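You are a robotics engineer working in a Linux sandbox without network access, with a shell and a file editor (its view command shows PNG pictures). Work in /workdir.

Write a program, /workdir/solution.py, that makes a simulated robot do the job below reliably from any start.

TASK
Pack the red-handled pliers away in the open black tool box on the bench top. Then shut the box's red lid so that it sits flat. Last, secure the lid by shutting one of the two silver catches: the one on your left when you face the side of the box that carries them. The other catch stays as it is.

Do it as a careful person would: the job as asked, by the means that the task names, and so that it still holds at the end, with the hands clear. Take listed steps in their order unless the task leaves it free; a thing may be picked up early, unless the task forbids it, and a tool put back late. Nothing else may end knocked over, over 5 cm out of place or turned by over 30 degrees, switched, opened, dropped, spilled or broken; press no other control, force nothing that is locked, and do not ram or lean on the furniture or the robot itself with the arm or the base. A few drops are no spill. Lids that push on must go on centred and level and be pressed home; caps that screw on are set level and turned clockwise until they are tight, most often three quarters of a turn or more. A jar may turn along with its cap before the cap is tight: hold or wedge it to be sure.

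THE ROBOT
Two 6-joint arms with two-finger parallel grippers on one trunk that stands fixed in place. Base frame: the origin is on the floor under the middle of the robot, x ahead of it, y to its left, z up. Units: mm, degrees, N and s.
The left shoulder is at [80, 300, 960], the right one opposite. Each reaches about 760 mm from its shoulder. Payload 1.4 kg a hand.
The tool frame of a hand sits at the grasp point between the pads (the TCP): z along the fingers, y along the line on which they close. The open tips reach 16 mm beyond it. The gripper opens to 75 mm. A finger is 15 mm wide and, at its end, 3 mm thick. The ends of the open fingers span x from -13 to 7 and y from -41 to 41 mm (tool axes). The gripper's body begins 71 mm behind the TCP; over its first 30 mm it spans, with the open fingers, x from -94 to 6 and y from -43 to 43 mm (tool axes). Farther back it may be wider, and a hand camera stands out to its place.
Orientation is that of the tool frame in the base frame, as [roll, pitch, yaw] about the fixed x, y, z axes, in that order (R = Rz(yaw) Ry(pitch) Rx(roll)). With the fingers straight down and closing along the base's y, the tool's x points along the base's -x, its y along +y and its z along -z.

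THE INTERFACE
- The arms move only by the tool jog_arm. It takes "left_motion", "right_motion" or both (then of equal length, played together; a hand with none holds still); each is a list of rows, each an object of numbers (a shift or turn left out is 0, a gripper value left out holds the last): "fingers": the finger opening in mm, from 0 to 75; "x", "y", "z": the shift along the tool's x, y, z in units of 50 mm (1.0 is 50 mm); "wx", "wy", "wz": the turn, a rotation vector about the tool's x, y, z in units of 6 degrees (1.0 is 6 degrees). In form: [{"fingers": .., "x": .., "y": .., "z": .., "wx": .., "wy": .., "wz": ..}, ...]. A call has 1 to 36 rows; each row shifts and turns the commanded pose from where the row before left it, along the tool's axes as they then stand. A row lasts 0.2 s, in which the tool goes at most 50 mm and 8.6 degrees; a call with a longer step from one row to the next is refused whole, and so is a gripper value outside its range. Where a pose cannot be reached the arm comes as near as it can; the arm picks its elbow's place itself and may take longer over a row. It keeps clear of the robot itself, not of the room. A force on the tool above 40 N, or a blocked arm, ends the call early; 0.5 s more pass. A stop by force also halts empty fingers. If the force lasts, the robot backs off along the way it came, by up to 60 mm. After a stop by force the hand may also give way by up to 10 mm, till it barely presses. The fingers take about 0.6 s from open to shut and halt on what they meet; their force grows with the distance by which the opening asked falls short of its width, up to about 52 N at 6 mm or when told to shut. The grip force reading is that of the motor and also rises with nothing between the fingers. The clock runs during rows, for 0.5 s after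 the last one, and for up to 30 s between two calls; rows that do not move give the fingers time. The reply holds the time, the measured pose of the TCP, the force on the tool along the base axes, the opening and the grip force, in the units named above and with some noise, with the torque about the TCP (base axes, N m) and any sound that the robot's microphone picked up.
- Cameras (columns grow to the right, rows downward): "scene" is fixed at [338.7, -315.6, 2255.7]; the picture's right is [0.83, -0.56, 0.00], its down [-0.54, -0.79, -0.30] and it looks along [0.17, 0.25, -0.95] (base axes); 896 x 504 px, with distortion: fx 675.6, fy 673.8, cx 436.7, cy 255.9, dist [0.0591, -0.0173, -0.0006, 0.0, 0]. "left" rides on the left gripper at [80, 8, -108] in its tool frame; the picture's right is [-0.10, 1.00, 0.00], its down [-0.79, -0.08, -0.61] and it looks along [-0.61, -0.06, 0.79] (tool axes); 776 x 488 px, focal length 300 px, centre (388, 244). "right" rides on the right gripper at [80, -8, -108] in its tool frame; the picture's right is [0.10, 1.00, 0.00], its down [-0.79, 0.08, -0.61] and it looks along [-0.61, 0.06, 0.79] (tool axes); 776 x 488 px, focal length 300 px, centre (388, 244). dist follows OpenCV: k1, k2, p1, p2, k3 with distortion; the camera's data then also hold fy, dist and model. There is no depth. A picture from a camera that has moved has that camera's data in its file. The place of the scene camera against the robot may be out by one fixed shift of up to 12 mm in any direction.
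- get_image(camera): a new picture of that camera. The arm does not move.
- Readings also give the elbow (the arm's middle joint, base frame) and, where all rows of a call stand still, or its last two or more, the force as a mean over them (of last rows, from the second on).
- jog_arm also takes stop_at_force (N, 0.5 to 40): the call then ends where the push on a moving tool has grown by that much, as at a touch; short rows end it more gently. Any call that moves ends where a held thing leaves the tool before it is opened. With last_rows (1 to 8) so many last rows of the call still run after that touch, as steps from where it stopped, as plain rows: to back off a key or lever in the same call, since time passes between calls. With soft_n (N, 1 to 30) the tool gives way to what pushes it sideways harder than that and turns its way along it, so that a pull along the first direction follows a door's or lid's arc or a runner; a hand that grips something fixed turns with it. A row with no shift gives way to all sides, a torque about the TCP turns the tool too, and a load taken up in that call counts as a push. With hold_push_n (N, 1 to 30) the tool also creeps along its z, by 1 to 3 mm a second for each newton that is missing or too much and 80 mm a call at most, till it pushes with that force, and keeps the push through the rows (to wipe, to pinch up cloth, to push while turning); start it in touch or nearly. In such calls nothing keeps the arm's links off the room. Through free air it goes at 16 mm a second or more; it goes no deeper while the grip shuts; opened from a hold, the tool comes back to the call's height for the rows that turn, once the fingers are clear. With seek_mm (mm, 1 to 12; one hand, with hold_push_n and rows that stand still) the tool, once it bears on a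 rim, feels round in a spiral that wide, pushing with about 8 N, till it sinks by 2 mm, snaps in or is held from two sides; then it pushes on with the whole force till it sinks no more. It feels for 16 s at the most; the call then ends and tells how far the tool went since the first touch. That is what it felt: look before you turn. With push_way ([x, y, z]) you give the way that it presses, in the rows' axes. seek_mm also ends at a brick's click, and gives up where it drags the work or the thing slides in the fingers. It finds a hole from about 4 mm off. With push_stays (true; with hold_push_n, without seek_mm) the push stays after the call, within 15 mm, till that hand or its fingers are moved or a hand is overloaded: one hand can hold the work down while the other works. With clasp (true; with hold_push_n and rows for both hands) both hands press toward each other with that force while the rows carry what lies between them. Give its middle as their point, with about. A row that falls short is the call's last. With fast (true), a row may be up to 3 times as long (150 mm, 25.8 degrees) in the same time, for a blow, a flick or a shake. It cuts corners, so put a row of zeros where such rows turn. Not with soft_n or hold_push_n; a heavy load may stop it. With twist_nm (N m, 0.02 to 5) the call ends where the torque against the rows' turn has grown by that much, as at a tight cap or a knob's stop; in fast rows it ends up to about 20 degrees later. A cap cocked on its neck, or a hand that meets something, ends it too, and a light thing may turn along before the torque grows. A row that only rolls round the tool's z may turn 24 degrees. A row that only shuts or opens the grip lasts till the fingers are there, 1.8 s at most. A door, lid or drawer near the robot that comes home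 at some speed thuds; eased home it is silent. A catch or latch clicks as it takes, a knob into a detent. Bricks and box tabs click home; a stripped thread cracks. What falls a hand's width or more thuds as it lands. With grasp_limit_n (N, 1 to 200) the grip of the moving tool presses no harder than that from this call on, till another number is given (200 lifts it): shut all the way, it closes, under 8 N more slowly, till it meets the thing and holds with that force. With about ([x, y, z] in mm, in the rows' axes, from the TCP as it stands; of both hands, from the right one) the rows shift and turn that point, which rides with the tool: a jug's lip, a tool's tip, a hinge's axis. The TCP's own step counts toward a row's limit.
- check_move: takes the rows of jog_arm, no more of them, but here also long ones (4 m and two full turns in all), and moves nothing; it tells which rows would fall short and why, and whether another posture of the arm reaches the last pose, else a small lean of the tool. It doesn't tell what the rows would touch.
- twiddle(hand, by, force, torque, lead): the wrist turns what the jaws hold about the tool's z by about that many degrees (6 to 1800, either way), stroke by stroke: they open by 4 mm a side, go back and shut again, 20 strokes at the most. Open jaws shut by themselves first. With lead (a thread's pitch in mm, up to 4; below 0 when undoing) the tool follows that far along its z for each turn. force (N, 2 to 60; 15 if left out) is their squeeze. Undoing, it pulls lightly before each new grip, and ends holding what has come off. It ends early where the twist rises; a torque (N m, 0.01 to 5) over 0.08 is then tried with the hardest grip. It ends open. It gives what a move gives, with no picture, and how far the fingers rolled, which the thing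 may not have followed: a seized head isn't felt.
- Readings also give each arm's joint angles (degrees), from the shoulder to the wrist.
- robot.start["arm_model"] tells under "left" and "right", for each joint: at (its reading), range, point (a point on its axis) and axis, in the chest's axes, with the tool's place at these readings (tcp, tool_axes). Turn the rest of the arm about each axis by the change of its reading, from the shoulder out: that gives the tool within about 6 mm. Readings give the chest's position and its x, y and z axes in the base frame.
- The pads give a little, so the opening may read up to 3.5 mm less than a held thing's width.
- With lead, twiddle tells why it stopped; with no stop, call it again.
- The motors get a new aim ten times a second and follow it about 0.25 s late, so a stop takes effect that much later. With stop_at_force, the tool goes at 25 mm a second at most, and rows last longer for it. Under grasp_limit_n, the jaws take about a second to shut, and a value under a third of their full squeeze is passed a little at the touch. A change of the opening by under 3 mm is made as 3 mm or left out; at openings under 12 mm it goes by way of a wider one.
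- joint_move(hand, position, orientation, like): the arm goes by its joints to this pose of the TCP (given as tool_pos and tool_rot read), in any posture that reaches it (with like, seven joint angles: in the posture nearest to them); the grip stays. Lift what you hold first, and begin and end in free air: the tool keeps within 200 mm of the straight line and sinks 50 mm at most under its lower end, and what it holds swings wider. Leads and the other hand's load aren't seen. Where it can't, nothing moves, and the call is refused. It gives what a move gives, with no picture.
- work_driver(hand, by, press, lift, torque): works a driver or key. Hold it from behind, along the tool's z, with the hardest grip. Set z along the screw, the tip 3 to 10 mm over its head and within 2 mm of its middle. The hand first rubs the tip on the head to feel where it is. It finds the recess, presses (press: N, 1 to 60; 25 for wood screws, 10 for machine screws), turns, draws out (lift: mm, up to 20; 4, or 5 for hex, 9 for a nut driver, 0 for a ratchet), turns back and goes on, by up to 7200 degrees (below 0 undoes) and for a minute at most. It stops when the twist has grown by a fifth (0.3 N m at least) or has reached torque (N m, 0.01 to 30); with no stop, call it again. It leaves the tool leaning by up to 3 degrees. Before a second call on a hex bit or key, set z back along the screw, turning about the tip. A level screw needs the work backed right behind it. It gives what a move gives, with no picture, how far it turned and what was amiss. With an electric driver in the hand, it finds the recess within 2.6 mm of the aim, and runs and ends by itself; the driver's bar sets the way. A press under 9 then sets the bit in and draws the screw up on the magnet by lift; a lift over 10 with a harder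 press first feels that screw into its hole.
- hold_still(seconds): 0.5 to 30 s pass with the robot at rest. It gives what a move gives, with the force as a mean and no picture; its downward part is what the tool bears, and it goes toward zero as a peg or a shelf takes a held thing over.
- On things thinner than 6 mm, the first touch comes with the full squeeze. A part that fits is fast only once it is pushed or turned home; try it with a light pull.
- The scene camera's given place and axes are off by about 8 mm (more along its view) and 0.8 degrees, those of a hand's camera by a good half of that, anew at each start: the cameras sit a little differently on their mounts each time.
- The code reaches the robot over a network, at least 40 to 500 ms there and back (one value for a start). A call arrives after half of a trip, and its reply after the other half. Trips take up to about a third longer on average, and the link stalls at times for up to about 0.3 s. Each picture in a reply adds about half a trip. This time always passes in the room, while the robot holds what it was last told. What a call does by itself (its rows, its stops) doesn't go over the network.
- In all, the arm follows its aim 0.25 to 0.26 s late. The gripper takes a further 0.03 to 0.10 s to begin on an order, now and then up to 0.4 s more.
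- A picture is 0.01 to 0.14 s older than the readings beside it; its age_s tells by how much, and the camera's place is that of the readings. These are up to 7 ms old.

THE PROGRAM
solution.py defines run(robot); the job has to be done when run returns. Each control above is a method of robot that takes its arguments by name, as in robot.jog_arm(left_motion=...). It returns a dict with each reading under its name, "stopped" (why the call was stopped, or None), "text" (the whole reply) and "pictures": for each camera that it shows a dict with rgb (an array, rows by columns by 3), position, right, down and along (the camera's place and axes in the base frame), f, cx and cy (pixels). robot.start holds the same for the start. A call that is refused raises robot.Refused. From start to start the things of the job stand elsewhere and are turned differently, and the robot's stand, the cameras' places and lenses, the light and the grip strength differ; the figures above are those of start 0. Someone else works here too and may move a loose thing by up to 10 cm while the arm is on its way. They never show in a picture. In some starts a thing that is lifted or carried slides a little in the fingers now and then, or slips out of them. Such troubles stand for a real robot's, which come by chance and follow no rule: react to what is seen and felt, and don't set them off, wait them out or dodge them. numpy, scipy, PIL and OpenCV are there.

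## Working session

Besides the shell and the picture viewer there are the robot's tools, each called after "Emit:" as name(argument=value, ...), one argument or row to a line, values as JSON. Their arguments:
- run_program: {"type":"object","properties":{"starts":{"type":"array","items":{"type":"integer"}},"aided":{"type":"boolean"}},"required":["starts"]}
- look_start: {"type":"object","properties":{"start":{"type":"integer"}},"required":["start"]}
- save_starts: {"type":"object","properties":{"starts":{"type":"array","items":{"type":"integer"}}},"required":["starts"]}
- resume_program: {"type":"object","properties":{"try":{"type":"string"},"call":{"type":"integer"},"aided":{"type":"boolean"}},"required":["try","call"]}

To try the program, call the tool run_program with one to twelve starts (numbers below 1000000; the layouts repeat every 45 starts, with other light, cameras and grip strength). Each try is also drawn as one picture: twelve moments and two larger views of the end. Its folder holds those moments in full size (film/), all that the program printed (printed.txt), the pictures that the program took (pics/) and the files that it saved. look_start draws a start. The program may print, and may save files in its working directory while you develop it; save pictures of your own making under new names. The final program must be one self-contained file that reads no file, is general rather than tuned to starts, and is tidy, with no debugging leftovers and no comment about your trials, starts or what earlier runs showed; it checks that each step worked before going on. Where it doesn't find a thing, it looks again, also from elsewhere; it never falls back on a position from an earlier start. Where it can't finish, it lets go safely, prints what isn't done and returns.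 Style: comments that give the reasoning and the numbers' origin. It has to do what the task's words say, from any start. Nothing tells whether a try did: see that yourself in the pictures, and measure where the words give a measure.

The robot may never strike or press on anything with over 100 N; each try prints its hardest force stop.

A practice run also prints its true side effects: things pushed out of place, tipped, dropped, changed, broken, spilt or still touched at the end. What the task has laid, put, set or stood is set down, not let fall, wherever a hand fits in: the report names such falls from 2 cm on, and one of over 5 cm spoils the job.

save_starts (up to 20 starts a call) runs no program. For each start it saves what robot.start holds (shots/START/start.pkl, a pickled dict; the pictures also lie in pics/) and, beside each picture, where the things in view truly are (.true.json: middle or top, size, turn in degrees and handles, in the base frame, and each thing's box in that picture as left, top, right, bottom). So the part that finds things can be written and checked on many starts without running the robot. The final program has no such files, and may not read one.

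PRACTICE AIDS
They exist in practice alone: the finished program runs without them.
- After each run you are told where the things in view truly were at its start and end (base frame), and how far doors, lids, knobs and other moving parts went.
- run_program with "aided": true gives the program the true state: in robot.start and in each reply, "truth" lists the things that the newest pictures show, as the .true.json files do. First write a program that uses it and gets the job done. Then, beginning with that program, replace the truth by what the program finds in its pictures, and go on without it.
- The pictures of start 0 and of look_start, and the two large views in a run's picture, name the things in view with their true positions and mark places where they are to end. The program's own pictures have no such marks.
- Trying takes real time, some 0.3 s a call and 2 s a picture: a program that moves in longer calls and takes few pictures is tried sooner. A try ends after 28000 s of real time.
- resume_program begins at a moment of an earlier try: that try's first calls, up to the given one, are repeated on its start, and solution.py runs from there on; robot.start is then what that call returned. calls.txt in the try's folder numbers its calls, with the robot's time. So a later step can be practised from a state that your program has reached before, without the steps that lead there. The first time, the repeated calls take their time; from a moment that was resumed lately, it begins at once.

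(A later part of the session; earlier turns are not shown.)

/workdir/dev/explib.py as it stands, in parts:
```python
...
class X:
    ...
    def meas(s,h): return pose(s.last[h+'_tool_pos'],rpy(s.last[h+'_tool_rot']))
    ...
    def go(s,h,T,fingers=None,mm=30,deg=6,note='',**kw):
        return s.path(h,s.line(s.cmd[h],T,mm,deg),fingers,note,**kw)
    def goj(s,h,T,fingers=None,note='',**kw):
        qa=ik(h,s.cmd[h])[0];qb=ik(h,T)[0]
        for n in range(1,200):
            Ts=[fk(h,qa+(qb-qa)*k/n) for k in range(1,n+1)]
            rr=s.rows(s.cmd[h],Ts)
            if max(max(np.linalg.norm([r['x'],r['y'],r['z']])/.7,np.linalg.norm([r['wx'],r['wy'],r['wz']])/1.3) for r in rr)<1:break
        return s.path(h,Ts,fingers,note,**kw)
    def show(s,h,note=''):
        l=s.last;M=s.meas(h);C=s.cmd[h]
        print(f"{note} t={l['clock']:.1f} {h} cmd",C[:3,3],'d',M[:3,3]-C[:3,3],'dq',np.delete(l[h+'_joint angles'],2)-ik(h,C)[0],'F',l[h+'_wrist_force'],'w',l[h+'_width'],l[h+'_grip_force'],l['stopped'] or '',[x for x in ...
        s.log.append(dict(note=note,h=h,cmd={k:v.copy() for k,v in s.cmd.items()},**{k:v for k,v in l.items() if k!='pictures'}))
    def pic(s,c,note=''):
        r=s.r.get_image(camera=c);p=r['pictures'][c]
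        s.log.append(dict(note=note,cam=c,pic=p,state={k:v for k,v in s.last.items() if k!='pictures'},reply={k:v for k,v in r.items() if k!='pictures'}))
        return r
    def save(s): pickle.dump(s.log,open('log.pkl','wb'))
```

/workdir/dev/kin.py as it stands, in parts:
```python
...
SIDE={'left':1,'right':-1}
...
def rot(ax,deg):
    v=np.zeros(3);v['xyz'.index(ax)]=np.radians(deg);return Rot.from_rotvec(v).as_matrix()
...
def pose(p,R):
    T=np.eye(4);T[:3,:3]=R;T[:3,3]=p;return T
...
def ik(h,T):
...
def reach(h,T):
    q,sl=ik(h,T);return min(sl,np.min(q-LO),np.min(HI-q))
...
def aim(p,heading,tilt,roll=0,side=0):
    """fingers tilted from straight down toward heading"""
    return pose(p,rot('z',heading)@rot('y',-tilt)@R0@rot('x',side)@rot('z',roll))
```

Emit:
run_program(
  starts=[0],
  aided=true,
)

```text
start 0: the program ran to its end; ended at 31 s after 30 calls; force stops 0; side effects: none; picture: runs/003_start0/film.png
truly, at the start (base frame, mm): pliers middle [610.0, -237.0, 868.0], turned -150.0 degrees; tool box top [677.0, -31.0, 863.0], turned 4.0 degrees; tool box lid middle [665.0, 144.0, 1078.0], turned to 105.0 degrees (shut 0.0, open 105.0); tool box left catch middle [575.0, -181.0, 939.0], turned to 90.0 degrees (shut 0.0, open 90.0); rubber mallet middle [600.0, 500.0, 889.0], turned -80.0 degrees; oily hose clamp middle [630.0, -426.0, 866.0], turned 0.0 degrees; oily hose clamp middle [630.0, -556.0, 866.0], turned 0.0 degrees; tool box middle [677.0, -31.0, 921.0], turned 4.0 degrees; steel angle bracket middle [810.0, 283.0, 885.0], turned -70.0 degrees; tool box right catch middle [799.0, -166.0, 939.0], turned to 90.0 degrees (shut 0.0, open 90.0)
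truly, at the end (base frame, mm): pliers middle [610.0, -237.0, 868.0], turned -150.0 degrees; tool box top [677.0, -31.0, 863.0], turned 4.0 degrees; tool box lid middle [665.0, 144.0, 1078.0], turned to 105.0 degrees (shut 0.0, open 105.0); tool box left catch middle [575.0, -181.0, 939.0], turned to 90.0 degrees (shut 0.0, open 90.0); oily hose clamp middle [630.0, -426.0, 866.0], turned 0.0 degrees; oily hose clamp middle [630.0, -556.0, 866.0], turned 0.0 degrees; tool box middle [677.0, -31.0, 921.0], turned 4.0 degrees; tool box right catch middle [799.0, -166.0, 939.0], turned to 90.0 degrees (shut 0.0, open 90.0); rubber mallet middle [600.0, 500.0, 889.0], turned -80.0 degrees; greasy bearing middle [550.0, -700.0, 866.0], turned 0.0 degrees
truly, parts that move: tool box lid turns from 0 (shut) to 105 (open) degrees: 105 at the start, 105 to 105 on the way, 105 at the end; tool box left catch turns from 0 (shut) to 90 (open) degrees: 90 at the start, 90 to 90 on the way, 90 at the end; tool box right catch turns from 0 (shut) to 90 (open) degrees: 90 at the start, 90 to 90 on the way, 90 at the end
]
up t=6.0 right cmd [ 330. -300. 1050.] d [-0.1 -1.7 -4.9] dq [-0.3  0.4  0.7 -0.4  0.  -0.2] F [-0.6, -1.1, -4.3] w 74.9 0.1  ["right joints allow a turn about the tool's z of: [120.0, -120.0]"]
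taken dict_keys(['stopped', 'text', 'taken', 'truth', 'pictures'])
show t=8.7 right cmd [ 450. -100. 1200.] d [ 1.7 -0.7 -1.9] dq [-0.   0.3 -0.2  0.3  0.6  0.2] F [4.0, 0.6, 3.3] w 74.9 0.0  ["right joints allow a turn about the tool's z of: [110.0, -110.0]"]
look t=10.9 left cmd [ 330.  200. 1200.] d [  0.5  39.8 -74.1] dq [  2.1  -4.6  15.8 -12.7  23.8  28.5] F [-4.0, -3.1, -6.4] w 74.9 0.0  ['left hand out of reach, approached as far as the arm can: row 8 (row 8: joint 4 at its end (1 is at the shoulder); short by 14.0 mm and 6.0 degrees)', "left joints allow a turn about the tool's z of: [80.0, -170.0]"]
show t=14.2 right cmd [ 450. -100. 1200.] d [-1.9  1.3  3.8] dq [ 0.3 -0.4 -0.5  0.7  0.4 -0.3] F [1.9, 0.2, 1.0] w 74.9 0.0  ["right joints allow a turn about the tool's z of: [20.0, -200.0]"]
show t=20.0 right cmd [ 450. -100. 1200.] d [ 2.2  1.7 -0.1] dq [-0.2  0.5 -0.4  0.  -0.6  0.1] F [3.9, 0.8, 3.0] w 0.0 40.4  ["right joints allow a turn about the tool's z of: [200.0, -20.0]"]
look t=21.3 left cmd [ 330.  300. 1150.] d [ -3.4 -53.4 -29.2] dq [ -1.5  22.8 -19.1  27.5 -30.1 -37.2] F [1.8, 1.7, 1.6] w 74.9 0.1  ['left hand out of reach, approached as far as the arm can: row 2 (row 2: joint 4 at its end (1 is at the shoulder); short by 12.0 mm and 6.0 degrees)', "left joints allow a turn about the tool's z of: [80.0, -170.0]"]
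look t=22.2 left cmd [ 400.  400. 1200.] d [ -73.9 -154.4  -79.6] dq [ 27.4 -10.8  25.1   5.2   5.2  -1.2] F [1.3, 0.5, 1.1] w 74.9 0.2  ['left hand out of reach, approached as far as the arm can: row 1 (row 1: joint 4 at its end (1 is at the shoulder); short by 22.0 mm and 4.0 degrees)', "left joints allow a turn about the tool's z of: [80.0, -170.0]"]
look t=26.1 right cmd [ 450. -250. 1100.] d [-0.8  0.9  2.5] dq [ 0.3 -0.3 -0.3  0.1  0.3 -0.2] F [-2.2, 1.9, -3.0] w 74.9 0.0  ["right joints allow a turn about the tool's z of: [140.0, -90.0]"]
look t=27.6 right cmd [ 520. -220. 1020.] d [ 1.7 -1.7 -0.6] dq [-0.3  0.4 -0.8  0.2 -0.3 -0.2] F [-4.8, -1.1, -3.6] w 74.9 0.1  ["right joints allow a turn about the tool's z of: [140.0, -100.0]"]
look t=30.7 right cmd [ 450. -300. 1000.] d [ 0.8  0.8 -4.1] dq [ 0.1  0.8 -0.3  0.2  0.1 -0.2] F [6.2, -0.4, 2.9] w 74.9 0.1  ["right joints allow a turn about the tool's z of: [60.0, -180.0]"]
```

```bash
cd /workdir; R=runs/003_start0; ls $R $R/pics $R/film; head -20 $R/printed.txt; cat $R/calls.txt | head -40
```

```text
runs/003_start0:
calls.txt
film
film.png
log.pkl
pics
printed.txt
solution.py

runs/003_start0/film:
00_0s.png
01_6s.png
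02_6s.png
03_6s.png
04_11s.png
05_14s.png
06_14s.png
07_20s.png
08_20s.png
09_26s.png
10_26s.png
11_31s.png

runs/003_start0/pics:
000_left.json
000_left.png
000_right.json
000_right.png
000_scene.json
000_scene.png
008_scene.json
008_scene.png
011_left.json
011_left.png
012_scene.json
012_scene.png
013_right.json
013_right.png
015_left.json
015_left.png
016_scene.json
016_scene.png
017_right.json
017_right.png
020_left.json
020_left.png
021_scene.json
021_scene.png
022_right.json
022_right.png
024_left.json
024_left.png
026_left.json
026_left.png
029_right.json
029_right.png
031_right.json
031_right.png
033_right.json
033_right.png
every row is in reach
zero t=0.8 right cmd [ 397.7 -300.   884.3] d [ 0.1 -0.1  0. ] dq [-0.   0.1 -0.1  0.1  0.  -0. ] F [0.5, 1.4, 0.2] w 74.9 0.0  ["right joints allow a turn about the tool's z of: [120.0, -120.0]"]
zero t=1.6 right cmd [ 397.7 -300.   884.3] d [ 0.1 -0.1  0. ] dq [-0.   0.1 -0.1  0.1  0.  -0. ] F [0.5, -0.2, 0.1] w 74.9 0.1  ["right joints allow a turn about the tool's z of: [120.0, -120.0]"]
zero t=2.4 right cmd [ 397.7 -300.   884.3] d [ 0.1 -0.1  0. ] dq [-0.   0.1 -0.1  0.1  0.  -0. ] F [0.0, 0.3, 0.0] w 74.9 0.1  ["right joints allow a turn about the tool's z of: [120.0, -120.0]"]
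clock: 2.4
left_tool_pos: [393.0, 302.9, 889.9]
left_tool_rot: [179.6, -1.0, 180.0]
left_wrist_force: [0.3, -0.3, 0.0]
left_mean force: [0.1, 0.18, 0.17]
left_moment: [-0.02, -0.02, -0.02]
left_width: 74.9
left_grip_force: 0.1
left_joint angles: [-0.3, 26.5, 0.0, 92.6, 61.9, 90.4, -0.3]
left_elbow: [197.9, 301.0, 1195.8]
right_tool_pos: [397.8, -300.1, 884.3]
right_tool_rot: [179.6, 0.2, -180.0]
right_wrist_force: [0.0, 0.3, 0.0]
right_mean force: [0.09, 0.2, -0.13]
right_moment: [0.0, 0.0, 0.0]
right_width: 74.9
1 0.1 s check_move
2 0.8 s jog_arm
3 1.6 s jog_arm
4 2.4 s jog_arm
5 4.2 s jog_arm
6 6.0 s jog_arm
7 6.0 s get_image
8 8.7 s jog_arm
9 10.9 s jog_arm
10 10.9 s get_image
11 11.1 s get_image
12 11.2 s get_image
13 14.2 s jog_arm
14 14.3 s get_image
15 14.4 s get_image
16 14.5 s get_image
17 20.0 s jog_arm
18 20.0 s get_image
19 20.1 s get_image
20 20.3 s get_image
21 21.3 s jog_arm
22 21.4 s get_image
23 22.2 s jog_arm
24 22.3 s get_image
25 26.1 s jog_arm
26 26.2 s get_image
27 27.6 s jog_arm
28 27.7 s get_image
29 30.7 s jog_arm
30 30.8 s get_image
```

View /workdir/runs/003_start0/film.png

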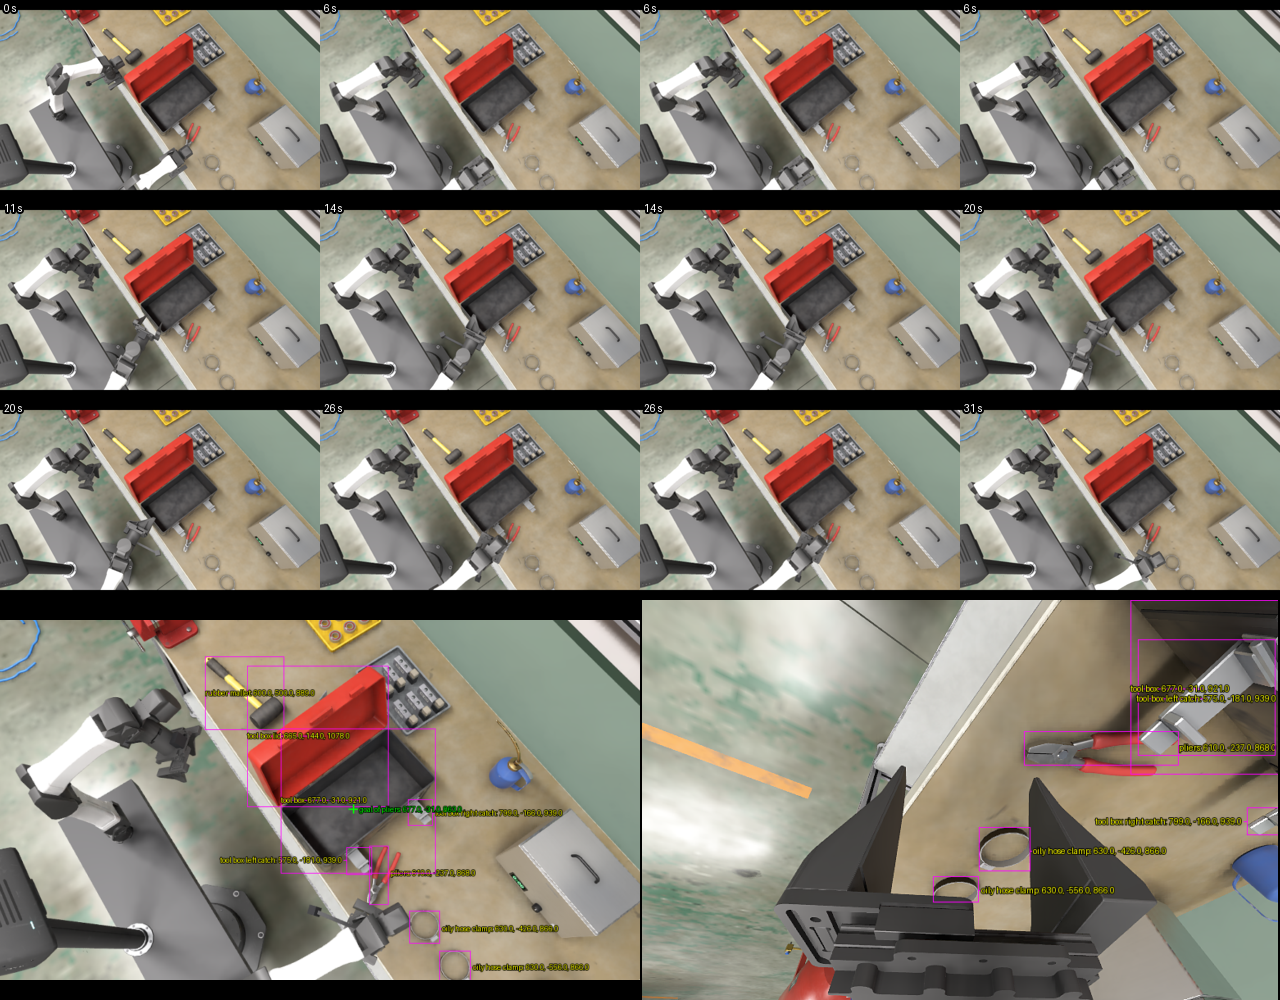

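```bash
cd /workdir; cat > dev/mont.py <<'E'
import sys,cv2,numpy as np
# usage: mont.py out cols scale files...
out,cols,sc=sys.argv[1],int(sys.argv[2]),float(sys.argv[3])
ims=[]
for f in sys.argv[4:]:
    i=cv2.imread(f);i=cv2.resize(i,None,fx=sc*776/i.shape[1],fy=sc*776/i.shape[1],interpolation=cv2.INTER_AREA)
    H=int(round(488*sc));W=int(round(776*sc));o=np.zeros((H,W,3),np.uint8);o[:min(H,i.shape[0]),:min(W,i.shape[1])]=i[:H,:W]
    cv2.putText(o,'/'.join(f.split('/')[-3::2]),(3,14),0,.45,(0,255,255),1);ims.append(o)
while len(ims)%cols: ims.append(ims[0]*0)
cv2.imwrite(out,np.vstack([np.hstack(ims[i:i+cols]) for i in range(0,len(ims),cols)]))
E
P=runs/003_start0/pics; python3 dev/mont.py pics/a.png 2 1 $P/011_left.png $P/020_left.png $P/029_right.png $P/031_right.png
```

```text
(no output)
```

View /workdir/pics/a.png

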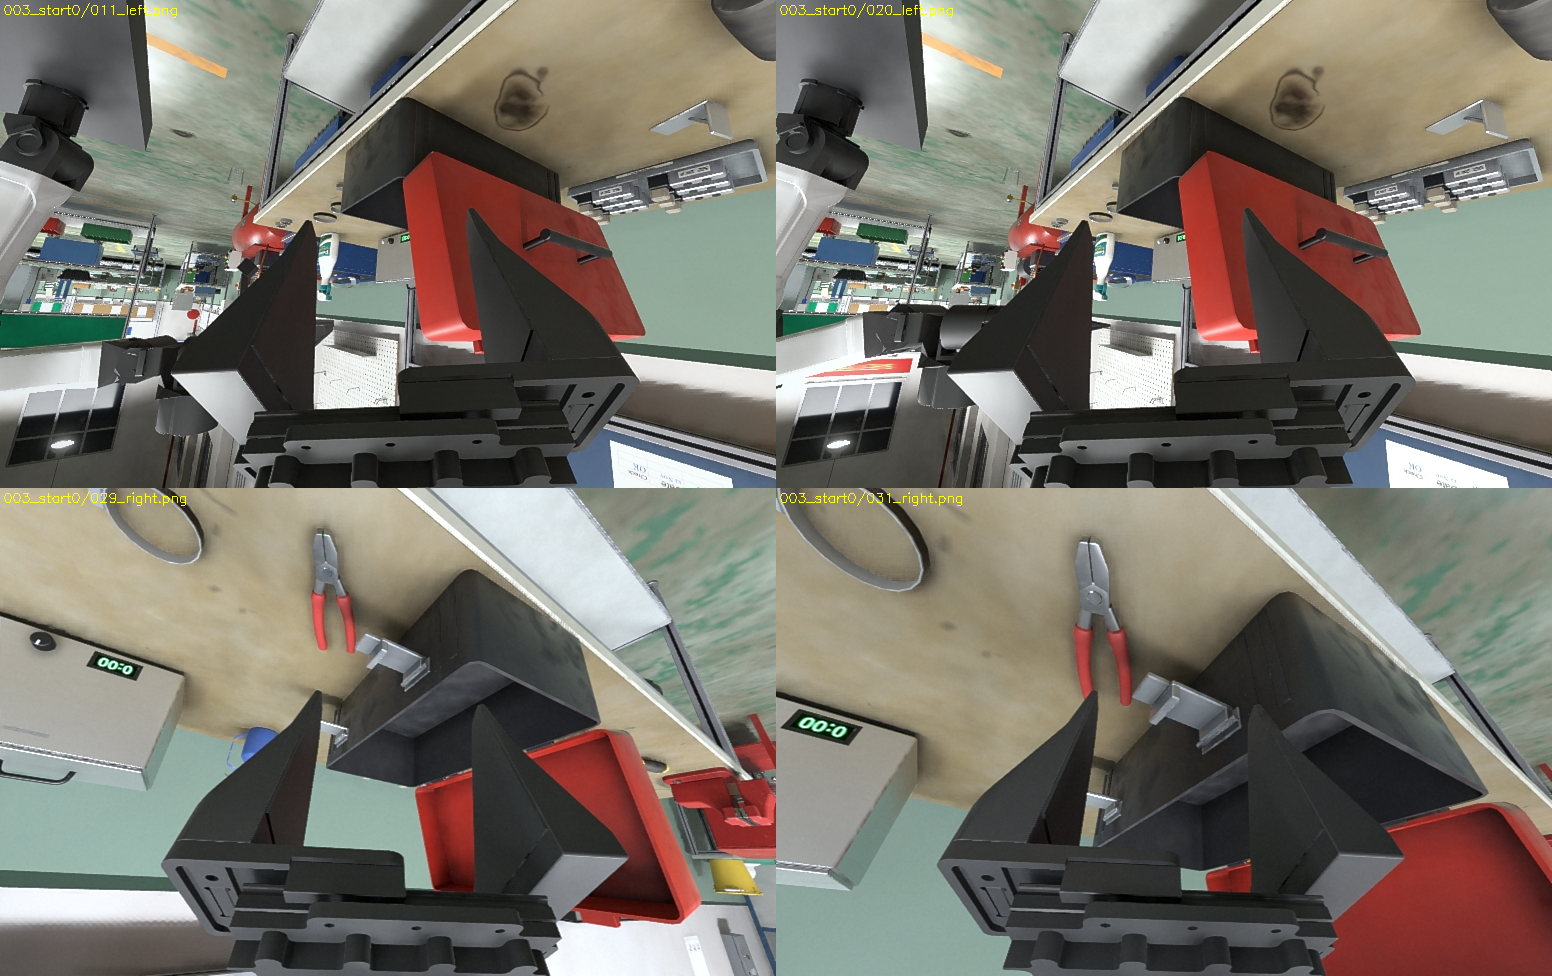

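```bash
cd /workdir; cat >> dev/kin.py <<'E'
def campose(h):
    s=SIDE[h]
    r=np.array([-.1*s,1,0]);a=np.array([-.61,-.06*s,.79]);r/=np.linalg.norm(r);a-=r*(a@r);a/=np.linalg.norm(a)
    return pose([80,8*s,-108],np.c_[r,np.cross(a,r),a])
def proj(pic,P):
    P=np.asarray(P,float)-pic['position'];z=P@pic['along'];u=P@pic['right']/z;v=P@pic['down']/z
    if 'dist' in pic:
        k1,k2,p1,p2,k3=pic['dist'];r2=u*u+v*v;g=1+k1*r2+k2*r2**2+k3*r2**3
        u,v=u*g+2*p1*u*v+p2*(r2+2*u*u),v*g+p1*(r2+2*v*v)+2*p2*u*v
    return np.stack([pic['cx']+pic['f']*u,pic['cy']+pic.get('fy',pic['f'])*v],-1)
E
cat > dev/t2.py <<'E'
exec(open('dev/kin.py').read())
from scipy.optimize import least_squares
def lookat(h,cam,tgt,px=(388,130)):
    best=None
    d=np.array([(px[0]-388)/300,(px[1]-244)/300,1]);d/=np.linalg.norm(d)
    w=np.array(tgt,float)-cam;w/=np.linalg.norm(w)
    A=Rot.align_vectors([w],[d])[0]
    for r in range(0,360,5):
        R=(Rot.from_rotvec(w*np.radians(r))*A).as_matrix()
        T=pose(cam,R)@np.linalg.inv(campose(h));m=reach(h,T)
        if best is None or m>best[0]:best=(m,T)
    return best
for cam,tgt in [([300,200,1120],[330,-130,1100]),([280,150,1100],[330,-130,1100]),([300,200,1100],[330,-130,1050])]:
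    m,T=lookat('left',np.array(cam),tgt);print(m,T[:3,3],ik('left',T))
for T in [aim([340,-120,1000],0,0),aim([340,-120,1000],0,0,90),aim([340,-120,1000],0,0,-60)]: print(ik('right',T))
E
python3 dev/t2.py
```

```text
50.46689410105505 [ 278.9   69.1 1143.5] (array([ 33.5, -37.2, 124.5,  21.6,  52.9, -54.5]), np.float64(222.83402225908327))
55.97291917851978 [ 284.9   22.1 1141.7] (array([ 39.7, -26.5, 117.9,  17.1,  58. , -28.3]), np.float64(198.89889073332233))
51.10533597486314 [ 281.8   67.4 1114.6] (array([ 34.3, -33.7, 123.9,  26. ,  54.4, -55. ]), np.float64(220.47396455362383))
(array([29.1, 22.5, 73. , 84.5, 90. , 29.1]), np.float64(67.3319761026151))
(array([ 25.9,   8.7,  90.7,  80.6,  90. , 115.9]), np.float64(111.99642333775728))
(array([ 35.8,  23. ,  72.3,  84.7,  90. , -24.2]), np.float64(65.86124906606955))
```

```bash
cd /workdir; cat >> dev/explib.py <<'E'
def lookat(h,cam,tgt,px=(388,130)):
    best=None;cam=np.array(cam,float)
    d=np.array([(px[0]-388)/300,(px[1]-244)/300,1]);d/=np.linalg.norm(d)
    w=np.array(tgt,float)-cam;w/=np.linalg.norm(w)
    A=Rot.align_vectors([w],[d])[0]
    for r in range(0,360,5):
        R=(Rot.from_rotvec(w*np.radians(r))*A).as_matrix()
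        T=pose(cam,R)@np.linalg.inv(campose(h));m=reach(h,T)
        if best is None or m>best[0]:best=(m,T)
    assert best[0]>0,best
    return best[1]
E
cat > dev/e2.py <<'E'
def run(robot):
    x=X(robot)
    for h in SIDE:
        x.go(h,aim([300,300*SIDE[h],1000],0,10),note='up')
    x.goj('left',lookat('left',[280,230,1100],[330,-170,1090],(388,110)),note='look')
    x.goj('right',aim([350,-170,1000],0,10),note='show')
    x.pic('left')
    x.goj('right',aim([350,-130,1000],0,10,90),note='show')
    x.pic('left')
    x.goj('right',aim([350,-200,1000],0,10,-90),note='show')
    x.pic('left')
    x.goj('right',aim([350,-200,1000],0,10,-90),fingers=0,note='show')
    x.pic('left')
    x.goj('left',lookat('left',[330,330,1080],[670,180,1060],(388,130)),note='look')
    x.pic('left')
    x.goj('left',lookat('left',[400,450,1100],[670,180,1060],(388,130)),note='look')
    x.pic('left')
    x.goj('right',lookat('right',[330,-230,1000],[575,-170,950],(388,130)),fingers=75,note='look')
    x.pic('right')
    x.goj('right',lookat('right',[330,-100,1150],[670,50,1050],(388,130)),note='look')
    x.pic('right')
    # stiffness
    x.goj('right',aim([450,-330,1000],0,25),fingers=0,note='over')
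    x.goj('right',aim([550,-330,930],0,25),note='over')
    for z in [890,880,876,872,868,864,860,855,850,845,850,860,870,880,890]:
        x.go('right',aim([550,-330,z],0,25),mm=10,note='press')
        if z in(890,860): x.pic('right')
    x.go('right',aim([550,-330,840],0,25),mm=4,note='touch',stop_at_force=5)
    print(x.last['text'])
    x.cmd['right']=x.meas('right')
    x.go('right',x.cmd['right'],note='zero')
    x.go('right',aim([550,-330,930],0,25),note='over')
    x.save()
E
cat dev/kin.py dev/explib.py dev/e2.py > solution.py
```

```text
(no output)
```

Emit:
run_program(
  starts=[0],
  aided=true,
)

```text
start 0: the program ran to its end; ended at 50 s after 43 calls; force stops 0; side effects: none; picture: runs/004_start0/film.png
truly, at the start (base frame, mm): pliers middle [610.0, -237.0, 868.0], turned -150.0 degrees; tool box top [677.0, -31.0, 863.0], turned 4.0 degrees; tool box lid middle [665.0, 144.0, 1078.0], turned to 105.0 degrees (shut 0.0, open 105.0); tool box left catch middle [575.0, -181.0, 939.0], turned to 90.0 degrees (shut 0.0, open 90.0); rubber mallet middle [600.0, 500.0, 889.0], turned -80.0 degrees; oily hose clamp middle [630.0, -426.0, 866.0], turned 0.0 degrees; oily hose clamp middle [630.0, -556.0, 866.0], turned 0.0 degrees; tool box middle [677.0, -31.0, 921.0], turned 4.0 degrees; steel angle bracket middle [810.0, 283.0, 885.0], turned -70.0 degrees; tool box right catch middle [799.0, -166.0, 939.0], turned to 90.0 degrees (shut 0.0, open 90.0)
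truly, at the end (base frame, mm): pliers middle [610.0, -237.0, 868.0], turned -150.0 degrees; tool box top [677.0, -31.0, 863.0], turned 4.0 degrees; tool box lid middle [665.0, 144.0, 1078.0], turned to 105.0 degrees (shut 0.0, open 105.0); tool box left catch middle [575.0, -181.0, 939.0], turned to 90.0 degrees (shut 0.0, open 90.0); oily hose clamp middle [630.0, -426.0, 866.0], turned 0.0 degrees; oily hose clamp middle [630.0, -556.0, 866.0], turned 0.0 degrees; rubber mallet middle [600.0, 500.0, 889.0], turned -80.0 degrees; tool box right catch middle [799.0, -166.0, 939.0], turned to 90.0 degrees (shut 0.0, open 90.0); tool box middle [677.0, -31.0, 921.0], turned 4.0 degrees; ultrasonic bath timer knob middle [906.0, -554.0, 892.0], turned to 0.0 degrees (shut 0.0, open 270.0); steel angle bracket middle [810.0, 283.0, 885.0], turned -70.0 degrees
truly, parts that move: tool box lid turns from 0 (shut) to 105 (open) degrees: 105 at the start, 105 to 105 on the way, 105 at the end; tool box left catch turns from 0 (shut) to 90 (open) degrees: 90 at the start, 90 to 90 on the way, 90 at the end; tool box right catch turns from 0 (shut) to 90 (open) degrees: 90 at the start, 90 to 90 on the way, 90 at the end; ultrasonic bath timer knob turns from 0 (shut) to 270 (open) degrees: 0 at the start, 0 to 0 on the way, 0 at the end
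 w 0.0 36.1  ["right joints allow a turn about the tool's z of: [120.0, -110.0]"]
press t=44.7 right cmd [ 550. -330.  870.] d [ 0.4 -0.1 10.2] dq [-0.1 -1.5  0.5 -0.1 -0.2 -0.2] F [-9.3, 1.5, 0.1] w 0.0 36.4  ["right joints allow a turn about the tool's z of: [120.0, -110.0]"]
press t=45.5 right cmd [ 550. -330.  880.] d [-0.6 -0.9  4. ] dq [-0.2 -0.8  0.4 -0.3 -0.2 -0.1] F [-11.3, 0.7, -1.6] w 0.0 36.2  ["right joints allow a turn about the tool's z of: [120.0, -110.0]"]
press t=46.3 right cmd [ 550. -330.  890.] d [-0.9 -0.7  0. ] dq [-0.1 -0.2  0.5 -0.2 -0.2 -0.1] F [-6.7, 0.0, -0.9] w 0.0 36.3  ["right joints allow a turn about the tool's z of: [120.0, -110.0]"]
touch t=48.3 right cmd [ 550. -330.  840.] d [ 0.3 -0.8 40.6] dq [-0.2 -2.7 -4.9  7.4 -0.2 -0.2] F [-6.0, 0.1, -1.2] w 0.0 35.7 stopped in row 7 (right hand): the force on the tool changed by as much as was asked; the commanded pose now lies on the row's line, as far along as the tool got ["right joints allow a turn about the tool's z of: [120.0, -110.0]", "stopped in row 7 (right hand): the force on the tool changed by as much as was asked; the commanded pose now lies on the row's line, as far along as the tool got"]
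clock: 48.3
left_tool_pos: [461.6, 330.2, 1107.3]
left_tool_rot: [105.2, 28.4, 68.1]
left_wrist_force: [-0.3, -0.6, -0.1]
left_moment: [-0.01, -0.02, -0.01]
left_width: 74.9
left_grip_force: 0.0
left_joint angles: [-16.6, -18.7, 0.0, 127.0, 0.6, 45.7, -74.1]
left_elbow: [-1.8, 281.1, 1209.8]
right_tool_pos: [550.3, -330.8, 880.6]
right_tool_rot: [179.9, 25.3, -179.9]
right_wrist_force: [-6.0, 0.1, -1.2]
right_moment: [0.02, -0.05, 0.03]
right_width: 0.0
right_grip_force: 35.7
right_joint angles: [-3.9, 37.8, 0.0, 77.8, 39.2, 88.2, -3.6]
right_elbow: [242.0, -312.1, 1169.1]
right joints allow a turn about the tool's z of: [120.0, -110.0]
chest position: [0.1, 0.0, 959.9]
chest axes: [[1.0, 0.0, 0.0], [0.0, 1.0, 0.0], [0.0, 0.0, 1.0]]
stopped in row 7 (right hand): the force on the tool changed by as much as was asked; the commanded pose now lies on the row's line, as far along as the tool got
zero t=49.1 right cmd [ 550.3 -330.8  880.6] d [0.1 0.1 0.2] dq [-0.   0.  -0.1  0.1  0.   0. ] F [-1.3, -0.9, -0.6] w 0.0 36.0  ["right joints allow a turn about the tool's z of: [120.0, -110.0]"]
over t=50.1 right cmd [ 550. -330.  930.] d [-2.4 -0.6 -9.8] dq [-0.2  0.9  0.6 -0.2 -0.2 -0.2] F [0.3, -0.4, -2.4] w 0.0 36.3  ["right joints allow a turn about the tool's z of: [120.0, -110.0]"]
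```

```bash
cd /workdir; sed -i "s/'right_','chest'))\]/'right_','chest','left joints','right joints','stopped'))]/; s/l\['stopped'\] or ''/(l['stopped'] or '')[:70]/" dev/explib.py; grep -E '^(press|over)' runs/004_start0/printed.txt | cut -c1-150; P=runs/004_start0/pics; ls $P | grep png | tr '\n' ' '; python3 - <<'E'
import cv2,numpy as np,glob
fs=sorted(glob.glob('/workdir/runs/004_start0/pics/*left.png'))[1:5]
ims=[cv2.resize(cv2.imread(f)[0:240,230:550],None,fx=2.5,fy=2.5,interpolation=cv2.INTER_CUBIC) for f in fs]
ims=[(255*(i/255.)**.6).astype(np.uint8) for i in ims]
cv2.imwrite('/workdir/pics/a.png',np.vstack([np.hstack(ims[:2]),np.hstack(ims[2:])]))
E
```

```text
over t=32.3 right cmd [ 450. -330. 1000.] d [-1.3  4.   1.4] dq [ 0.5 -0.8  0.8 -0.5 -0.1  0.5] F [0.9, 0.1, 0.7] w 0.0 36.0  ["right joints allow a t
over t=33.7 right cmd [ 550. -330.  930.] d [-1.  -0.4  1.1] dq [-0.2 -0.2  0.1  0.2 -0.3 -0.2] F [-9.7, 0.7, -3.3] w 0.0 36.2  ["right joints allow a
press t=35.1 right cmd [ 550. -330.  890.] d [ 1.5 -1.2  6.4] dq [-0.2 -0.6 -0.2  0.  -0.3 -0.2] F [2.8, -0.8, 1.8] w 0.0 36.5  ["right joints allow a
press t=36.0 right cmd [ 550. -330.  880.] d [ 0.4 -0.3  5.6] dq [-0.2 -0.8  0.1 -0.1 -0.3 -0.2] F [1.4, -0.3, 2.2] w 0.0 35.8  ["right joints allow a
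press t=36.7 right cmd [ 550. -330.  876.] d [ 0.7 -0.4  6.3] dq [-0.2 -0.7 -0.1  0.1 -0.3 -0.2] F [0.5, 0.0, 2.0] w 0.0 36.4  ["right joints allow a 
press t=37.5 right cmd [ 550. -330.  872.] d [ 1.5 -0.6  8.4] dq [-0.2 -0.7 -0.6  0.6 -0.3 -0.2] F [2.0, -0.3, 3.5] w 0.0 36.2  ["right joints allow a
press t=38.3 right cmd [ 550. -330.  868.] d [ 1.7 -0.3 12.2] dq [-0.1 -0.9 -1.1  1.3 -0.3 -0.2] F [4.7, -1.8, 6.4] w 0.0 36.3  ["right joints allow a
press t=39.1 right cmd [ 550. -330.  864.] d [ 1.6 -0.5 15.9] dq [-0.2 -1.3 -1.3  1.7 -0.3 -0.2] F [3.0, -0.1, 7.3] w 0.0 35.8  ["right joints allow a
press t=39.9 right cmd [ 550. -330.  860.] d [ 1.8 -0.3 19.9] dq [-0.1 -1.5 -1.8  2.5 -0.2 -0.2] F [4.1, -0.3, 9.5] w 0.0 36.3  ["right joints allow a
press t=40.8 right cmd [ 550. -330.  855.] d [ 1.7 -0.4 24.5] dq [-0.1 -2.  -2.   2.9 -0.2 -0.2] F [2.5, -0.4, 10.4] w 0.0 36.0  ["right joints allow 
press t=41.5 right cmd [ 550. -330.  850.] d [ 1.8 -0.2 29.2] dq [-0.1 -2.6 -2.   3.3 -0.2 -0.2] F [3.0, -0.2, 11.9] w 0.0 35.8  ["right joints allow 
press t=42.3 right cmd [ 550. -330.  845.] d [ 1.7 -0.3 33.3] dq [-0.1 -3.2 -2.2  3.8 -0.2 -0.1] F [-0.5, -0.7, 13.8] w 0.0 35.7  ["right joints allow
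press t=43.1 right cmd [ 550. -330.  850.] d [ 1.4 -0.4 28.8] dq [-0.1 -3.  -1.3  2.6 -0.2 -0.2] F [-2.6, -0.4, 10.8] w 0.0 36.5  ["right joints allow
press t=43.8 right cmd [ 550. -330.  860.] d [ 1.2 -0.5 19.5] dq [-0.1 -2.3 -0.4  1.  -0.2 -0.1] F [-9.3, 0.0, 4.6] w 0.0 36.1  ["right joints allow a
press t=44.7 right cmd [ 550. -330.  870.] d [ 0.4 -0.1 10.2] dq [-0.1 -1.5  0.5 -0.1 -0.2 -0.2] F [-9.3, 1.5, 0.1] w 0.0 36.4  ["right joints allow a
press t=45.5 right cmd [ 550. -330.  880.] d [-0.6 -0.9  4. ] dq [-0.2 -0.8  0.4 -0.3 -0.2 -0.1] F [-11.3, 0.7, -1.6] w 0.0 36.2  ["right joints allow
press t=46.3 right cmd [ 550. -330.  890.] d [-0.9 -0.7  0. ] dq [-0.1 -0.2  0.5 -0.2 -0.2 -0.1] F [-6.7, 0.0, -0.9] w 0.0 36.3  ["right joints allow 
over t=50.1 right cmd [ 550. -330.  930.] d [-2.4 -0.6 -9.8] dq [-0.2  0.9  0.6 -0.2 -0.2 -0.2] F [0.3, -0.4, -2.4] w 0.0 36.3  ["right joints allow a
000_left.png 000_right.png 000_scene.png 006_left.png 008_left.png 011_left.png 013_left.png 015_left.png 018_left.png 020_right.png 023_right.png 028_right.png 035_right.png 042_right.png 047_right.png 
```

View /workdir/pics/a.png

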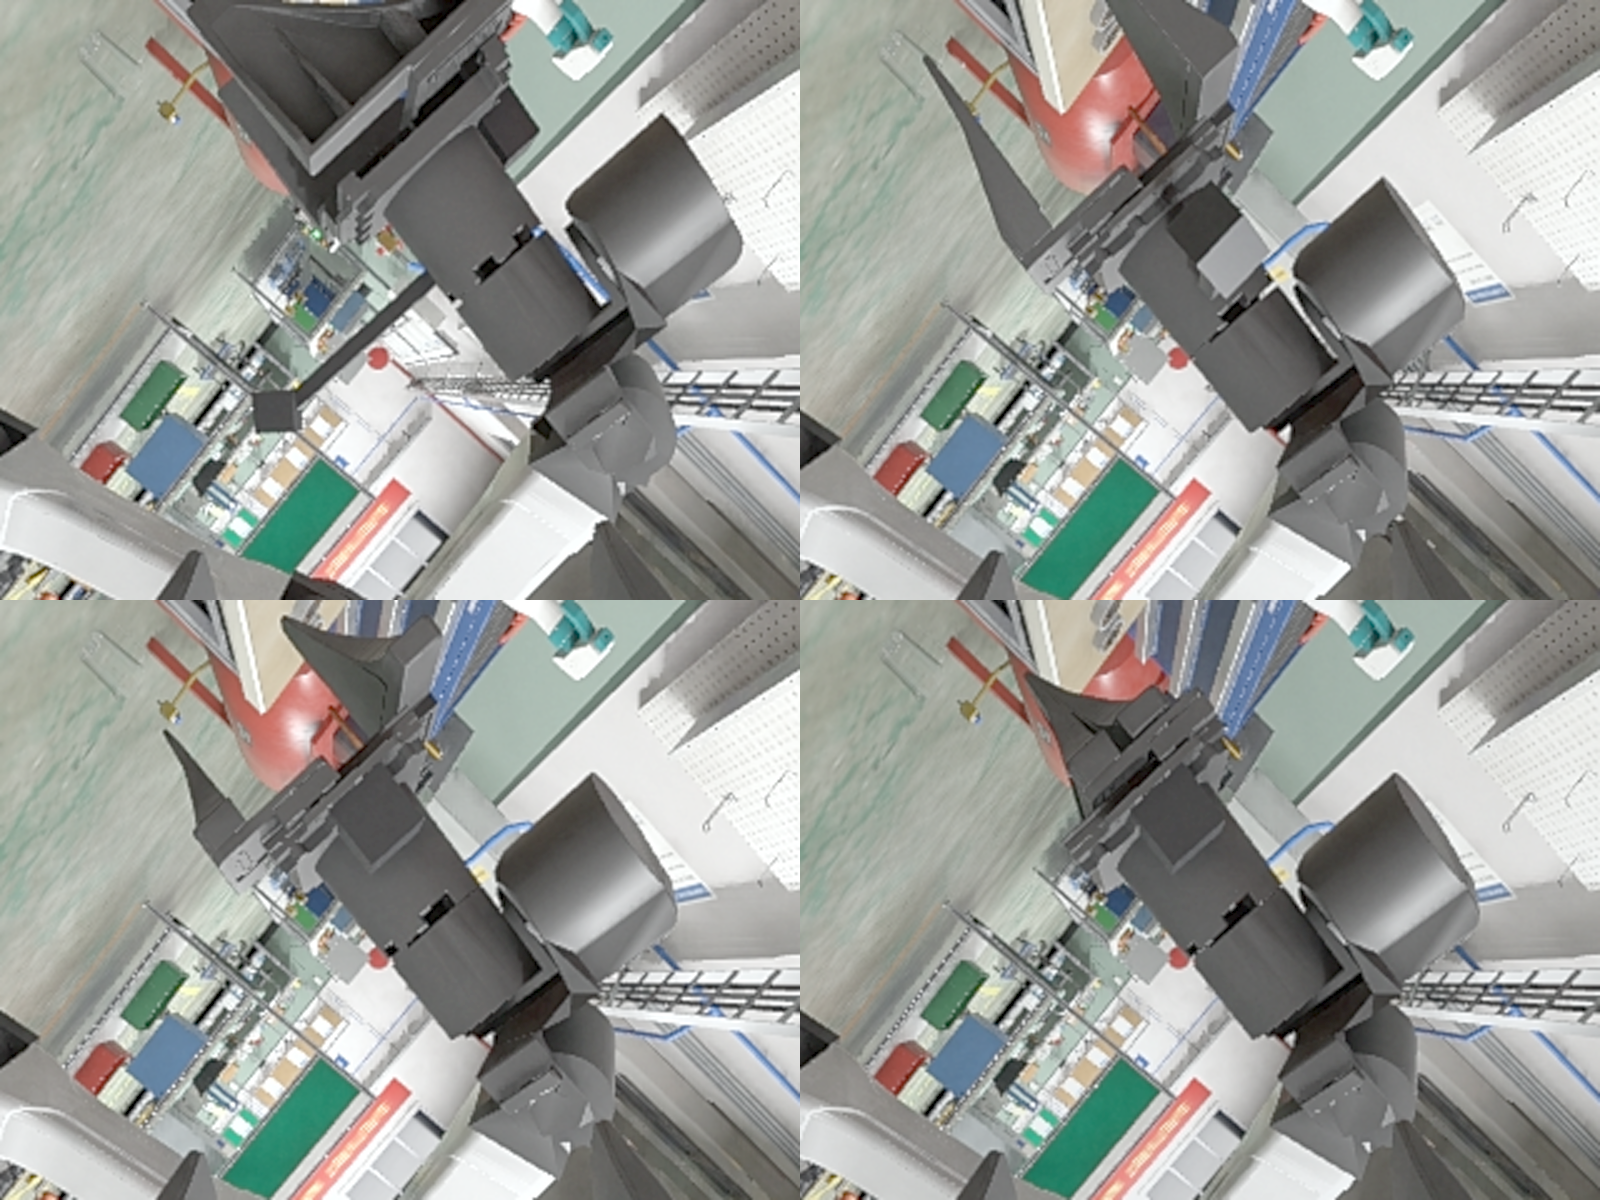

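```bash
cd /workdir; python3 - <<'E'
import cv2,numpy as np,glob
P='/workdir/runs/004_start0/pics/'
ims=[cv2.resize(cv2.imread(P+f+'.png')[0:270,190:590],None,fx=2,fy=2,interpolation=cv2.INTER_CUBIC) for f in ['018_left','020_right','023_right','028_right']]
ims=[(255*(i/255.)**.7).astype(np.uint8) for i in ims]
cv2.imwrite('/workdir/pics/a.png',np.vstack([np.hstack(ims[:2]),np.hstack(ims[2:])]))
E
```

```text
(no output)
```

View /workdir/pics/a.png

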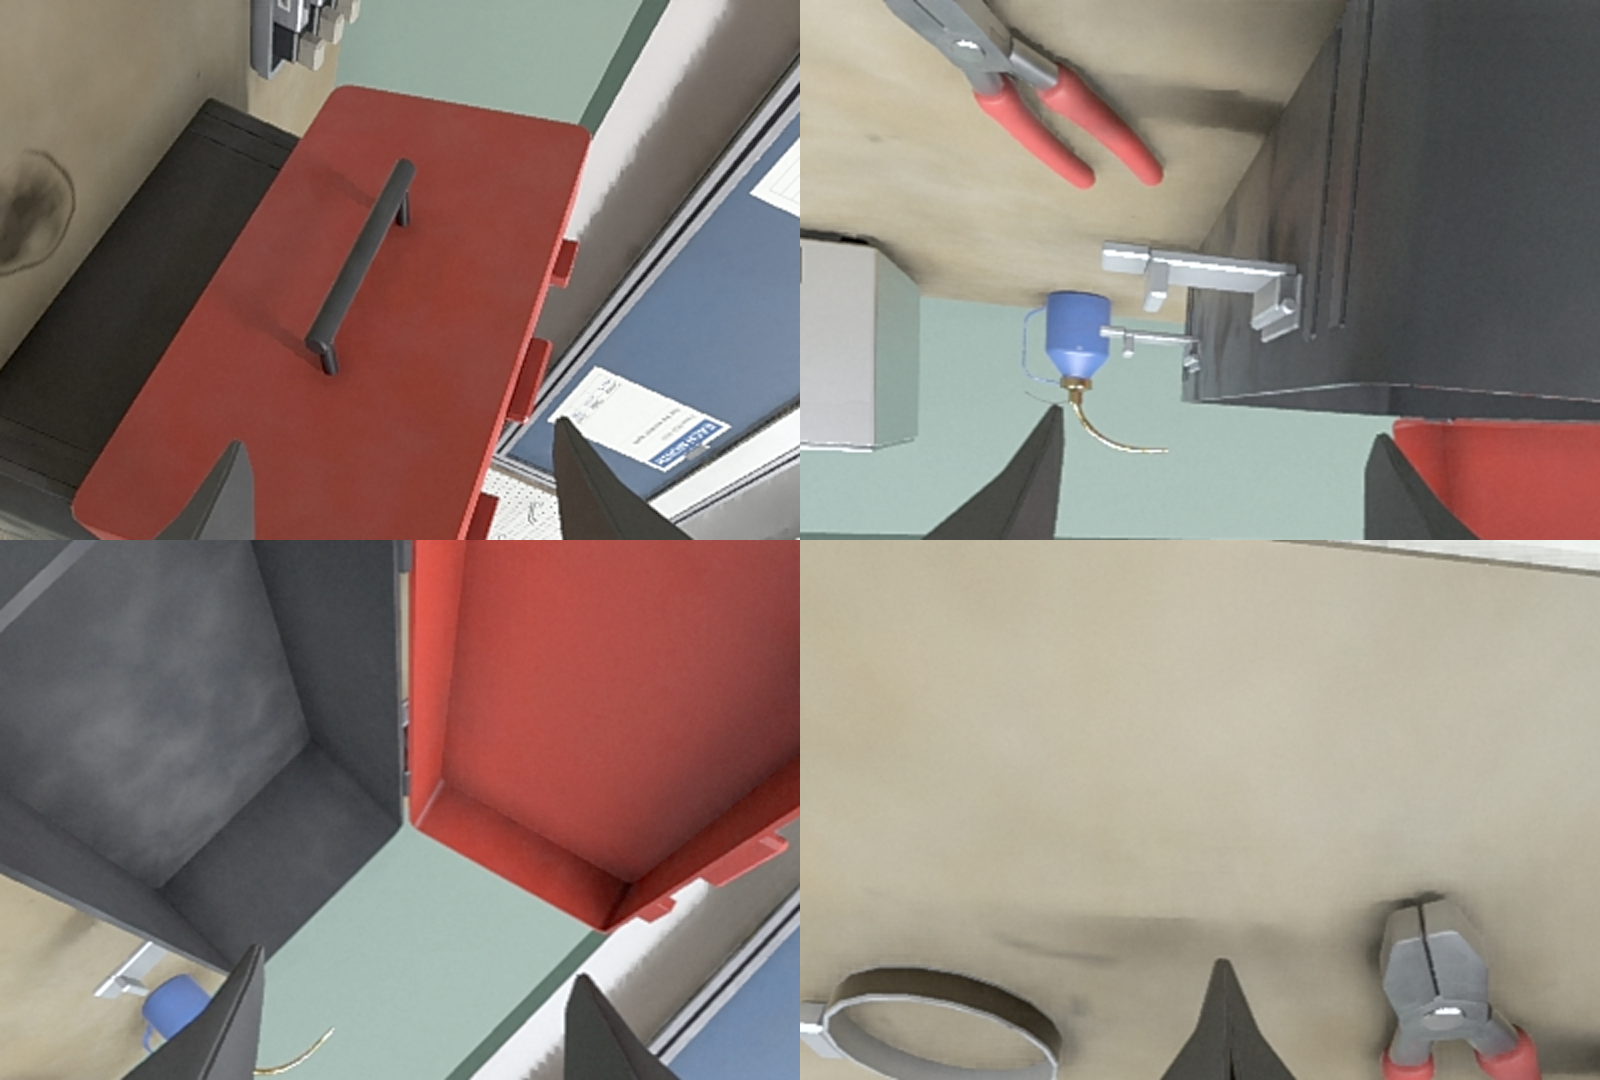

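```bash
cd /workdir; cat > dev/viz.py <<'E'
import cv2,json,pickle,glob,os
def loadpic(f):
    d=json.load(open(f.replace('.png','.json')));d={k:(np.array(v,float) if isinstance(v,list) else v) for k,v in d.items()}
    d['rgb']=cv2.imread(f)[:,:,::-1].copy();return d
def truebox(things):
    lid=[x for x in things if x['name']=='tool box lid'][0]
    ax=-np.array(lid['axis']); yaw=np.degrees(np.arctan2(ax[1],ax[0]))
    cs=[x for x in things if x['name']=='tool box left catch']
    if cs:
        d=np.array(lid['pivot'])-cs[0]['pivot'];y2=np.degrees(np.arctan2(d[1],d[0])-np.arctan2(214,112));yaw=(yaw+y2)/2
    R=rot('z',yaw);return pose(np.array(lid['pivot'])-R@[0,106,123],R)
def tr(T,P): return np.asarray(P,float)@T[:3,:3].T+T[:3,3]
def cub(lo,hi):
    c=[[ (lo,hi)[i][0],(lo,hi)[j][1],(lo,hi)[k][2]] for i in(0,1) for j in (0,1) for k in (0,1)]
    return np.array([[c[a],c[b]] for a in range(8) for b in range(a) if bin(a^b).count('1')==1],float)
def lidT(a): return pose([0,106,123],rot('x',-a))@pose([0,-106,-123],np.eye(3))
def draw(im,pic,segs,col,sc=1,off=(0,0)):
    for a,b in segs:
        P=a+(b-a)*np.linspace(0,1,12)[:,None]
        ok=(P-pic['position'])@pic['along']>20
        if ok.sum()<2:continue
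        u=(proj(pic,P[ok])-off+.5)*sc-.5
        cv2.polylines(im,[np.clip(u*16,-1e6,1e6).astype(np.int32)],False,col,1,cv2.LINE_AA,4)
def adjust(pic,d):
    p=dict(pic);R=Rot.from_rotvec(d[3:],degrees=True).as_matrix()
    p['position']=pic['position']+d[:3]
    for k in('right','down','along'):p[k]=R@pic[k]
    return p
E
cat > dev/t3.py <<'E'
exec(open('dev/kin.py').read());exec(open('dev/viz.py').read())
B=truebox(json.load(open('shots/0/pics/000_scene.true.json'))['things'])
ims=[]
for f in ['003_start0/pics/029_right','003_start0/pics/011_left','004_start0/pics/023_right','004_start0/pics/015_left']:
    p=loadpic('runs/'+f+'.png');im=(255*(p['rgb'][:,:,::-1]/255.)**.7).astype(np.uint8).copy()
    draw(im,p,tr(B,cub([-200,-104,0],[200,104,123])),(0,255,0))
    draw(im,p,tr(B@lidT(105),cub([-200,-104,123],[200,104,178])),(255,255,0))
    ims.append(im)
cv2.imwrite('pics/a.png',np.vstack([np.hstack(ims[:2]),np.hstack(ims[2:])]))
E
python3 dev/t3.py
```

```text
(no output)
```

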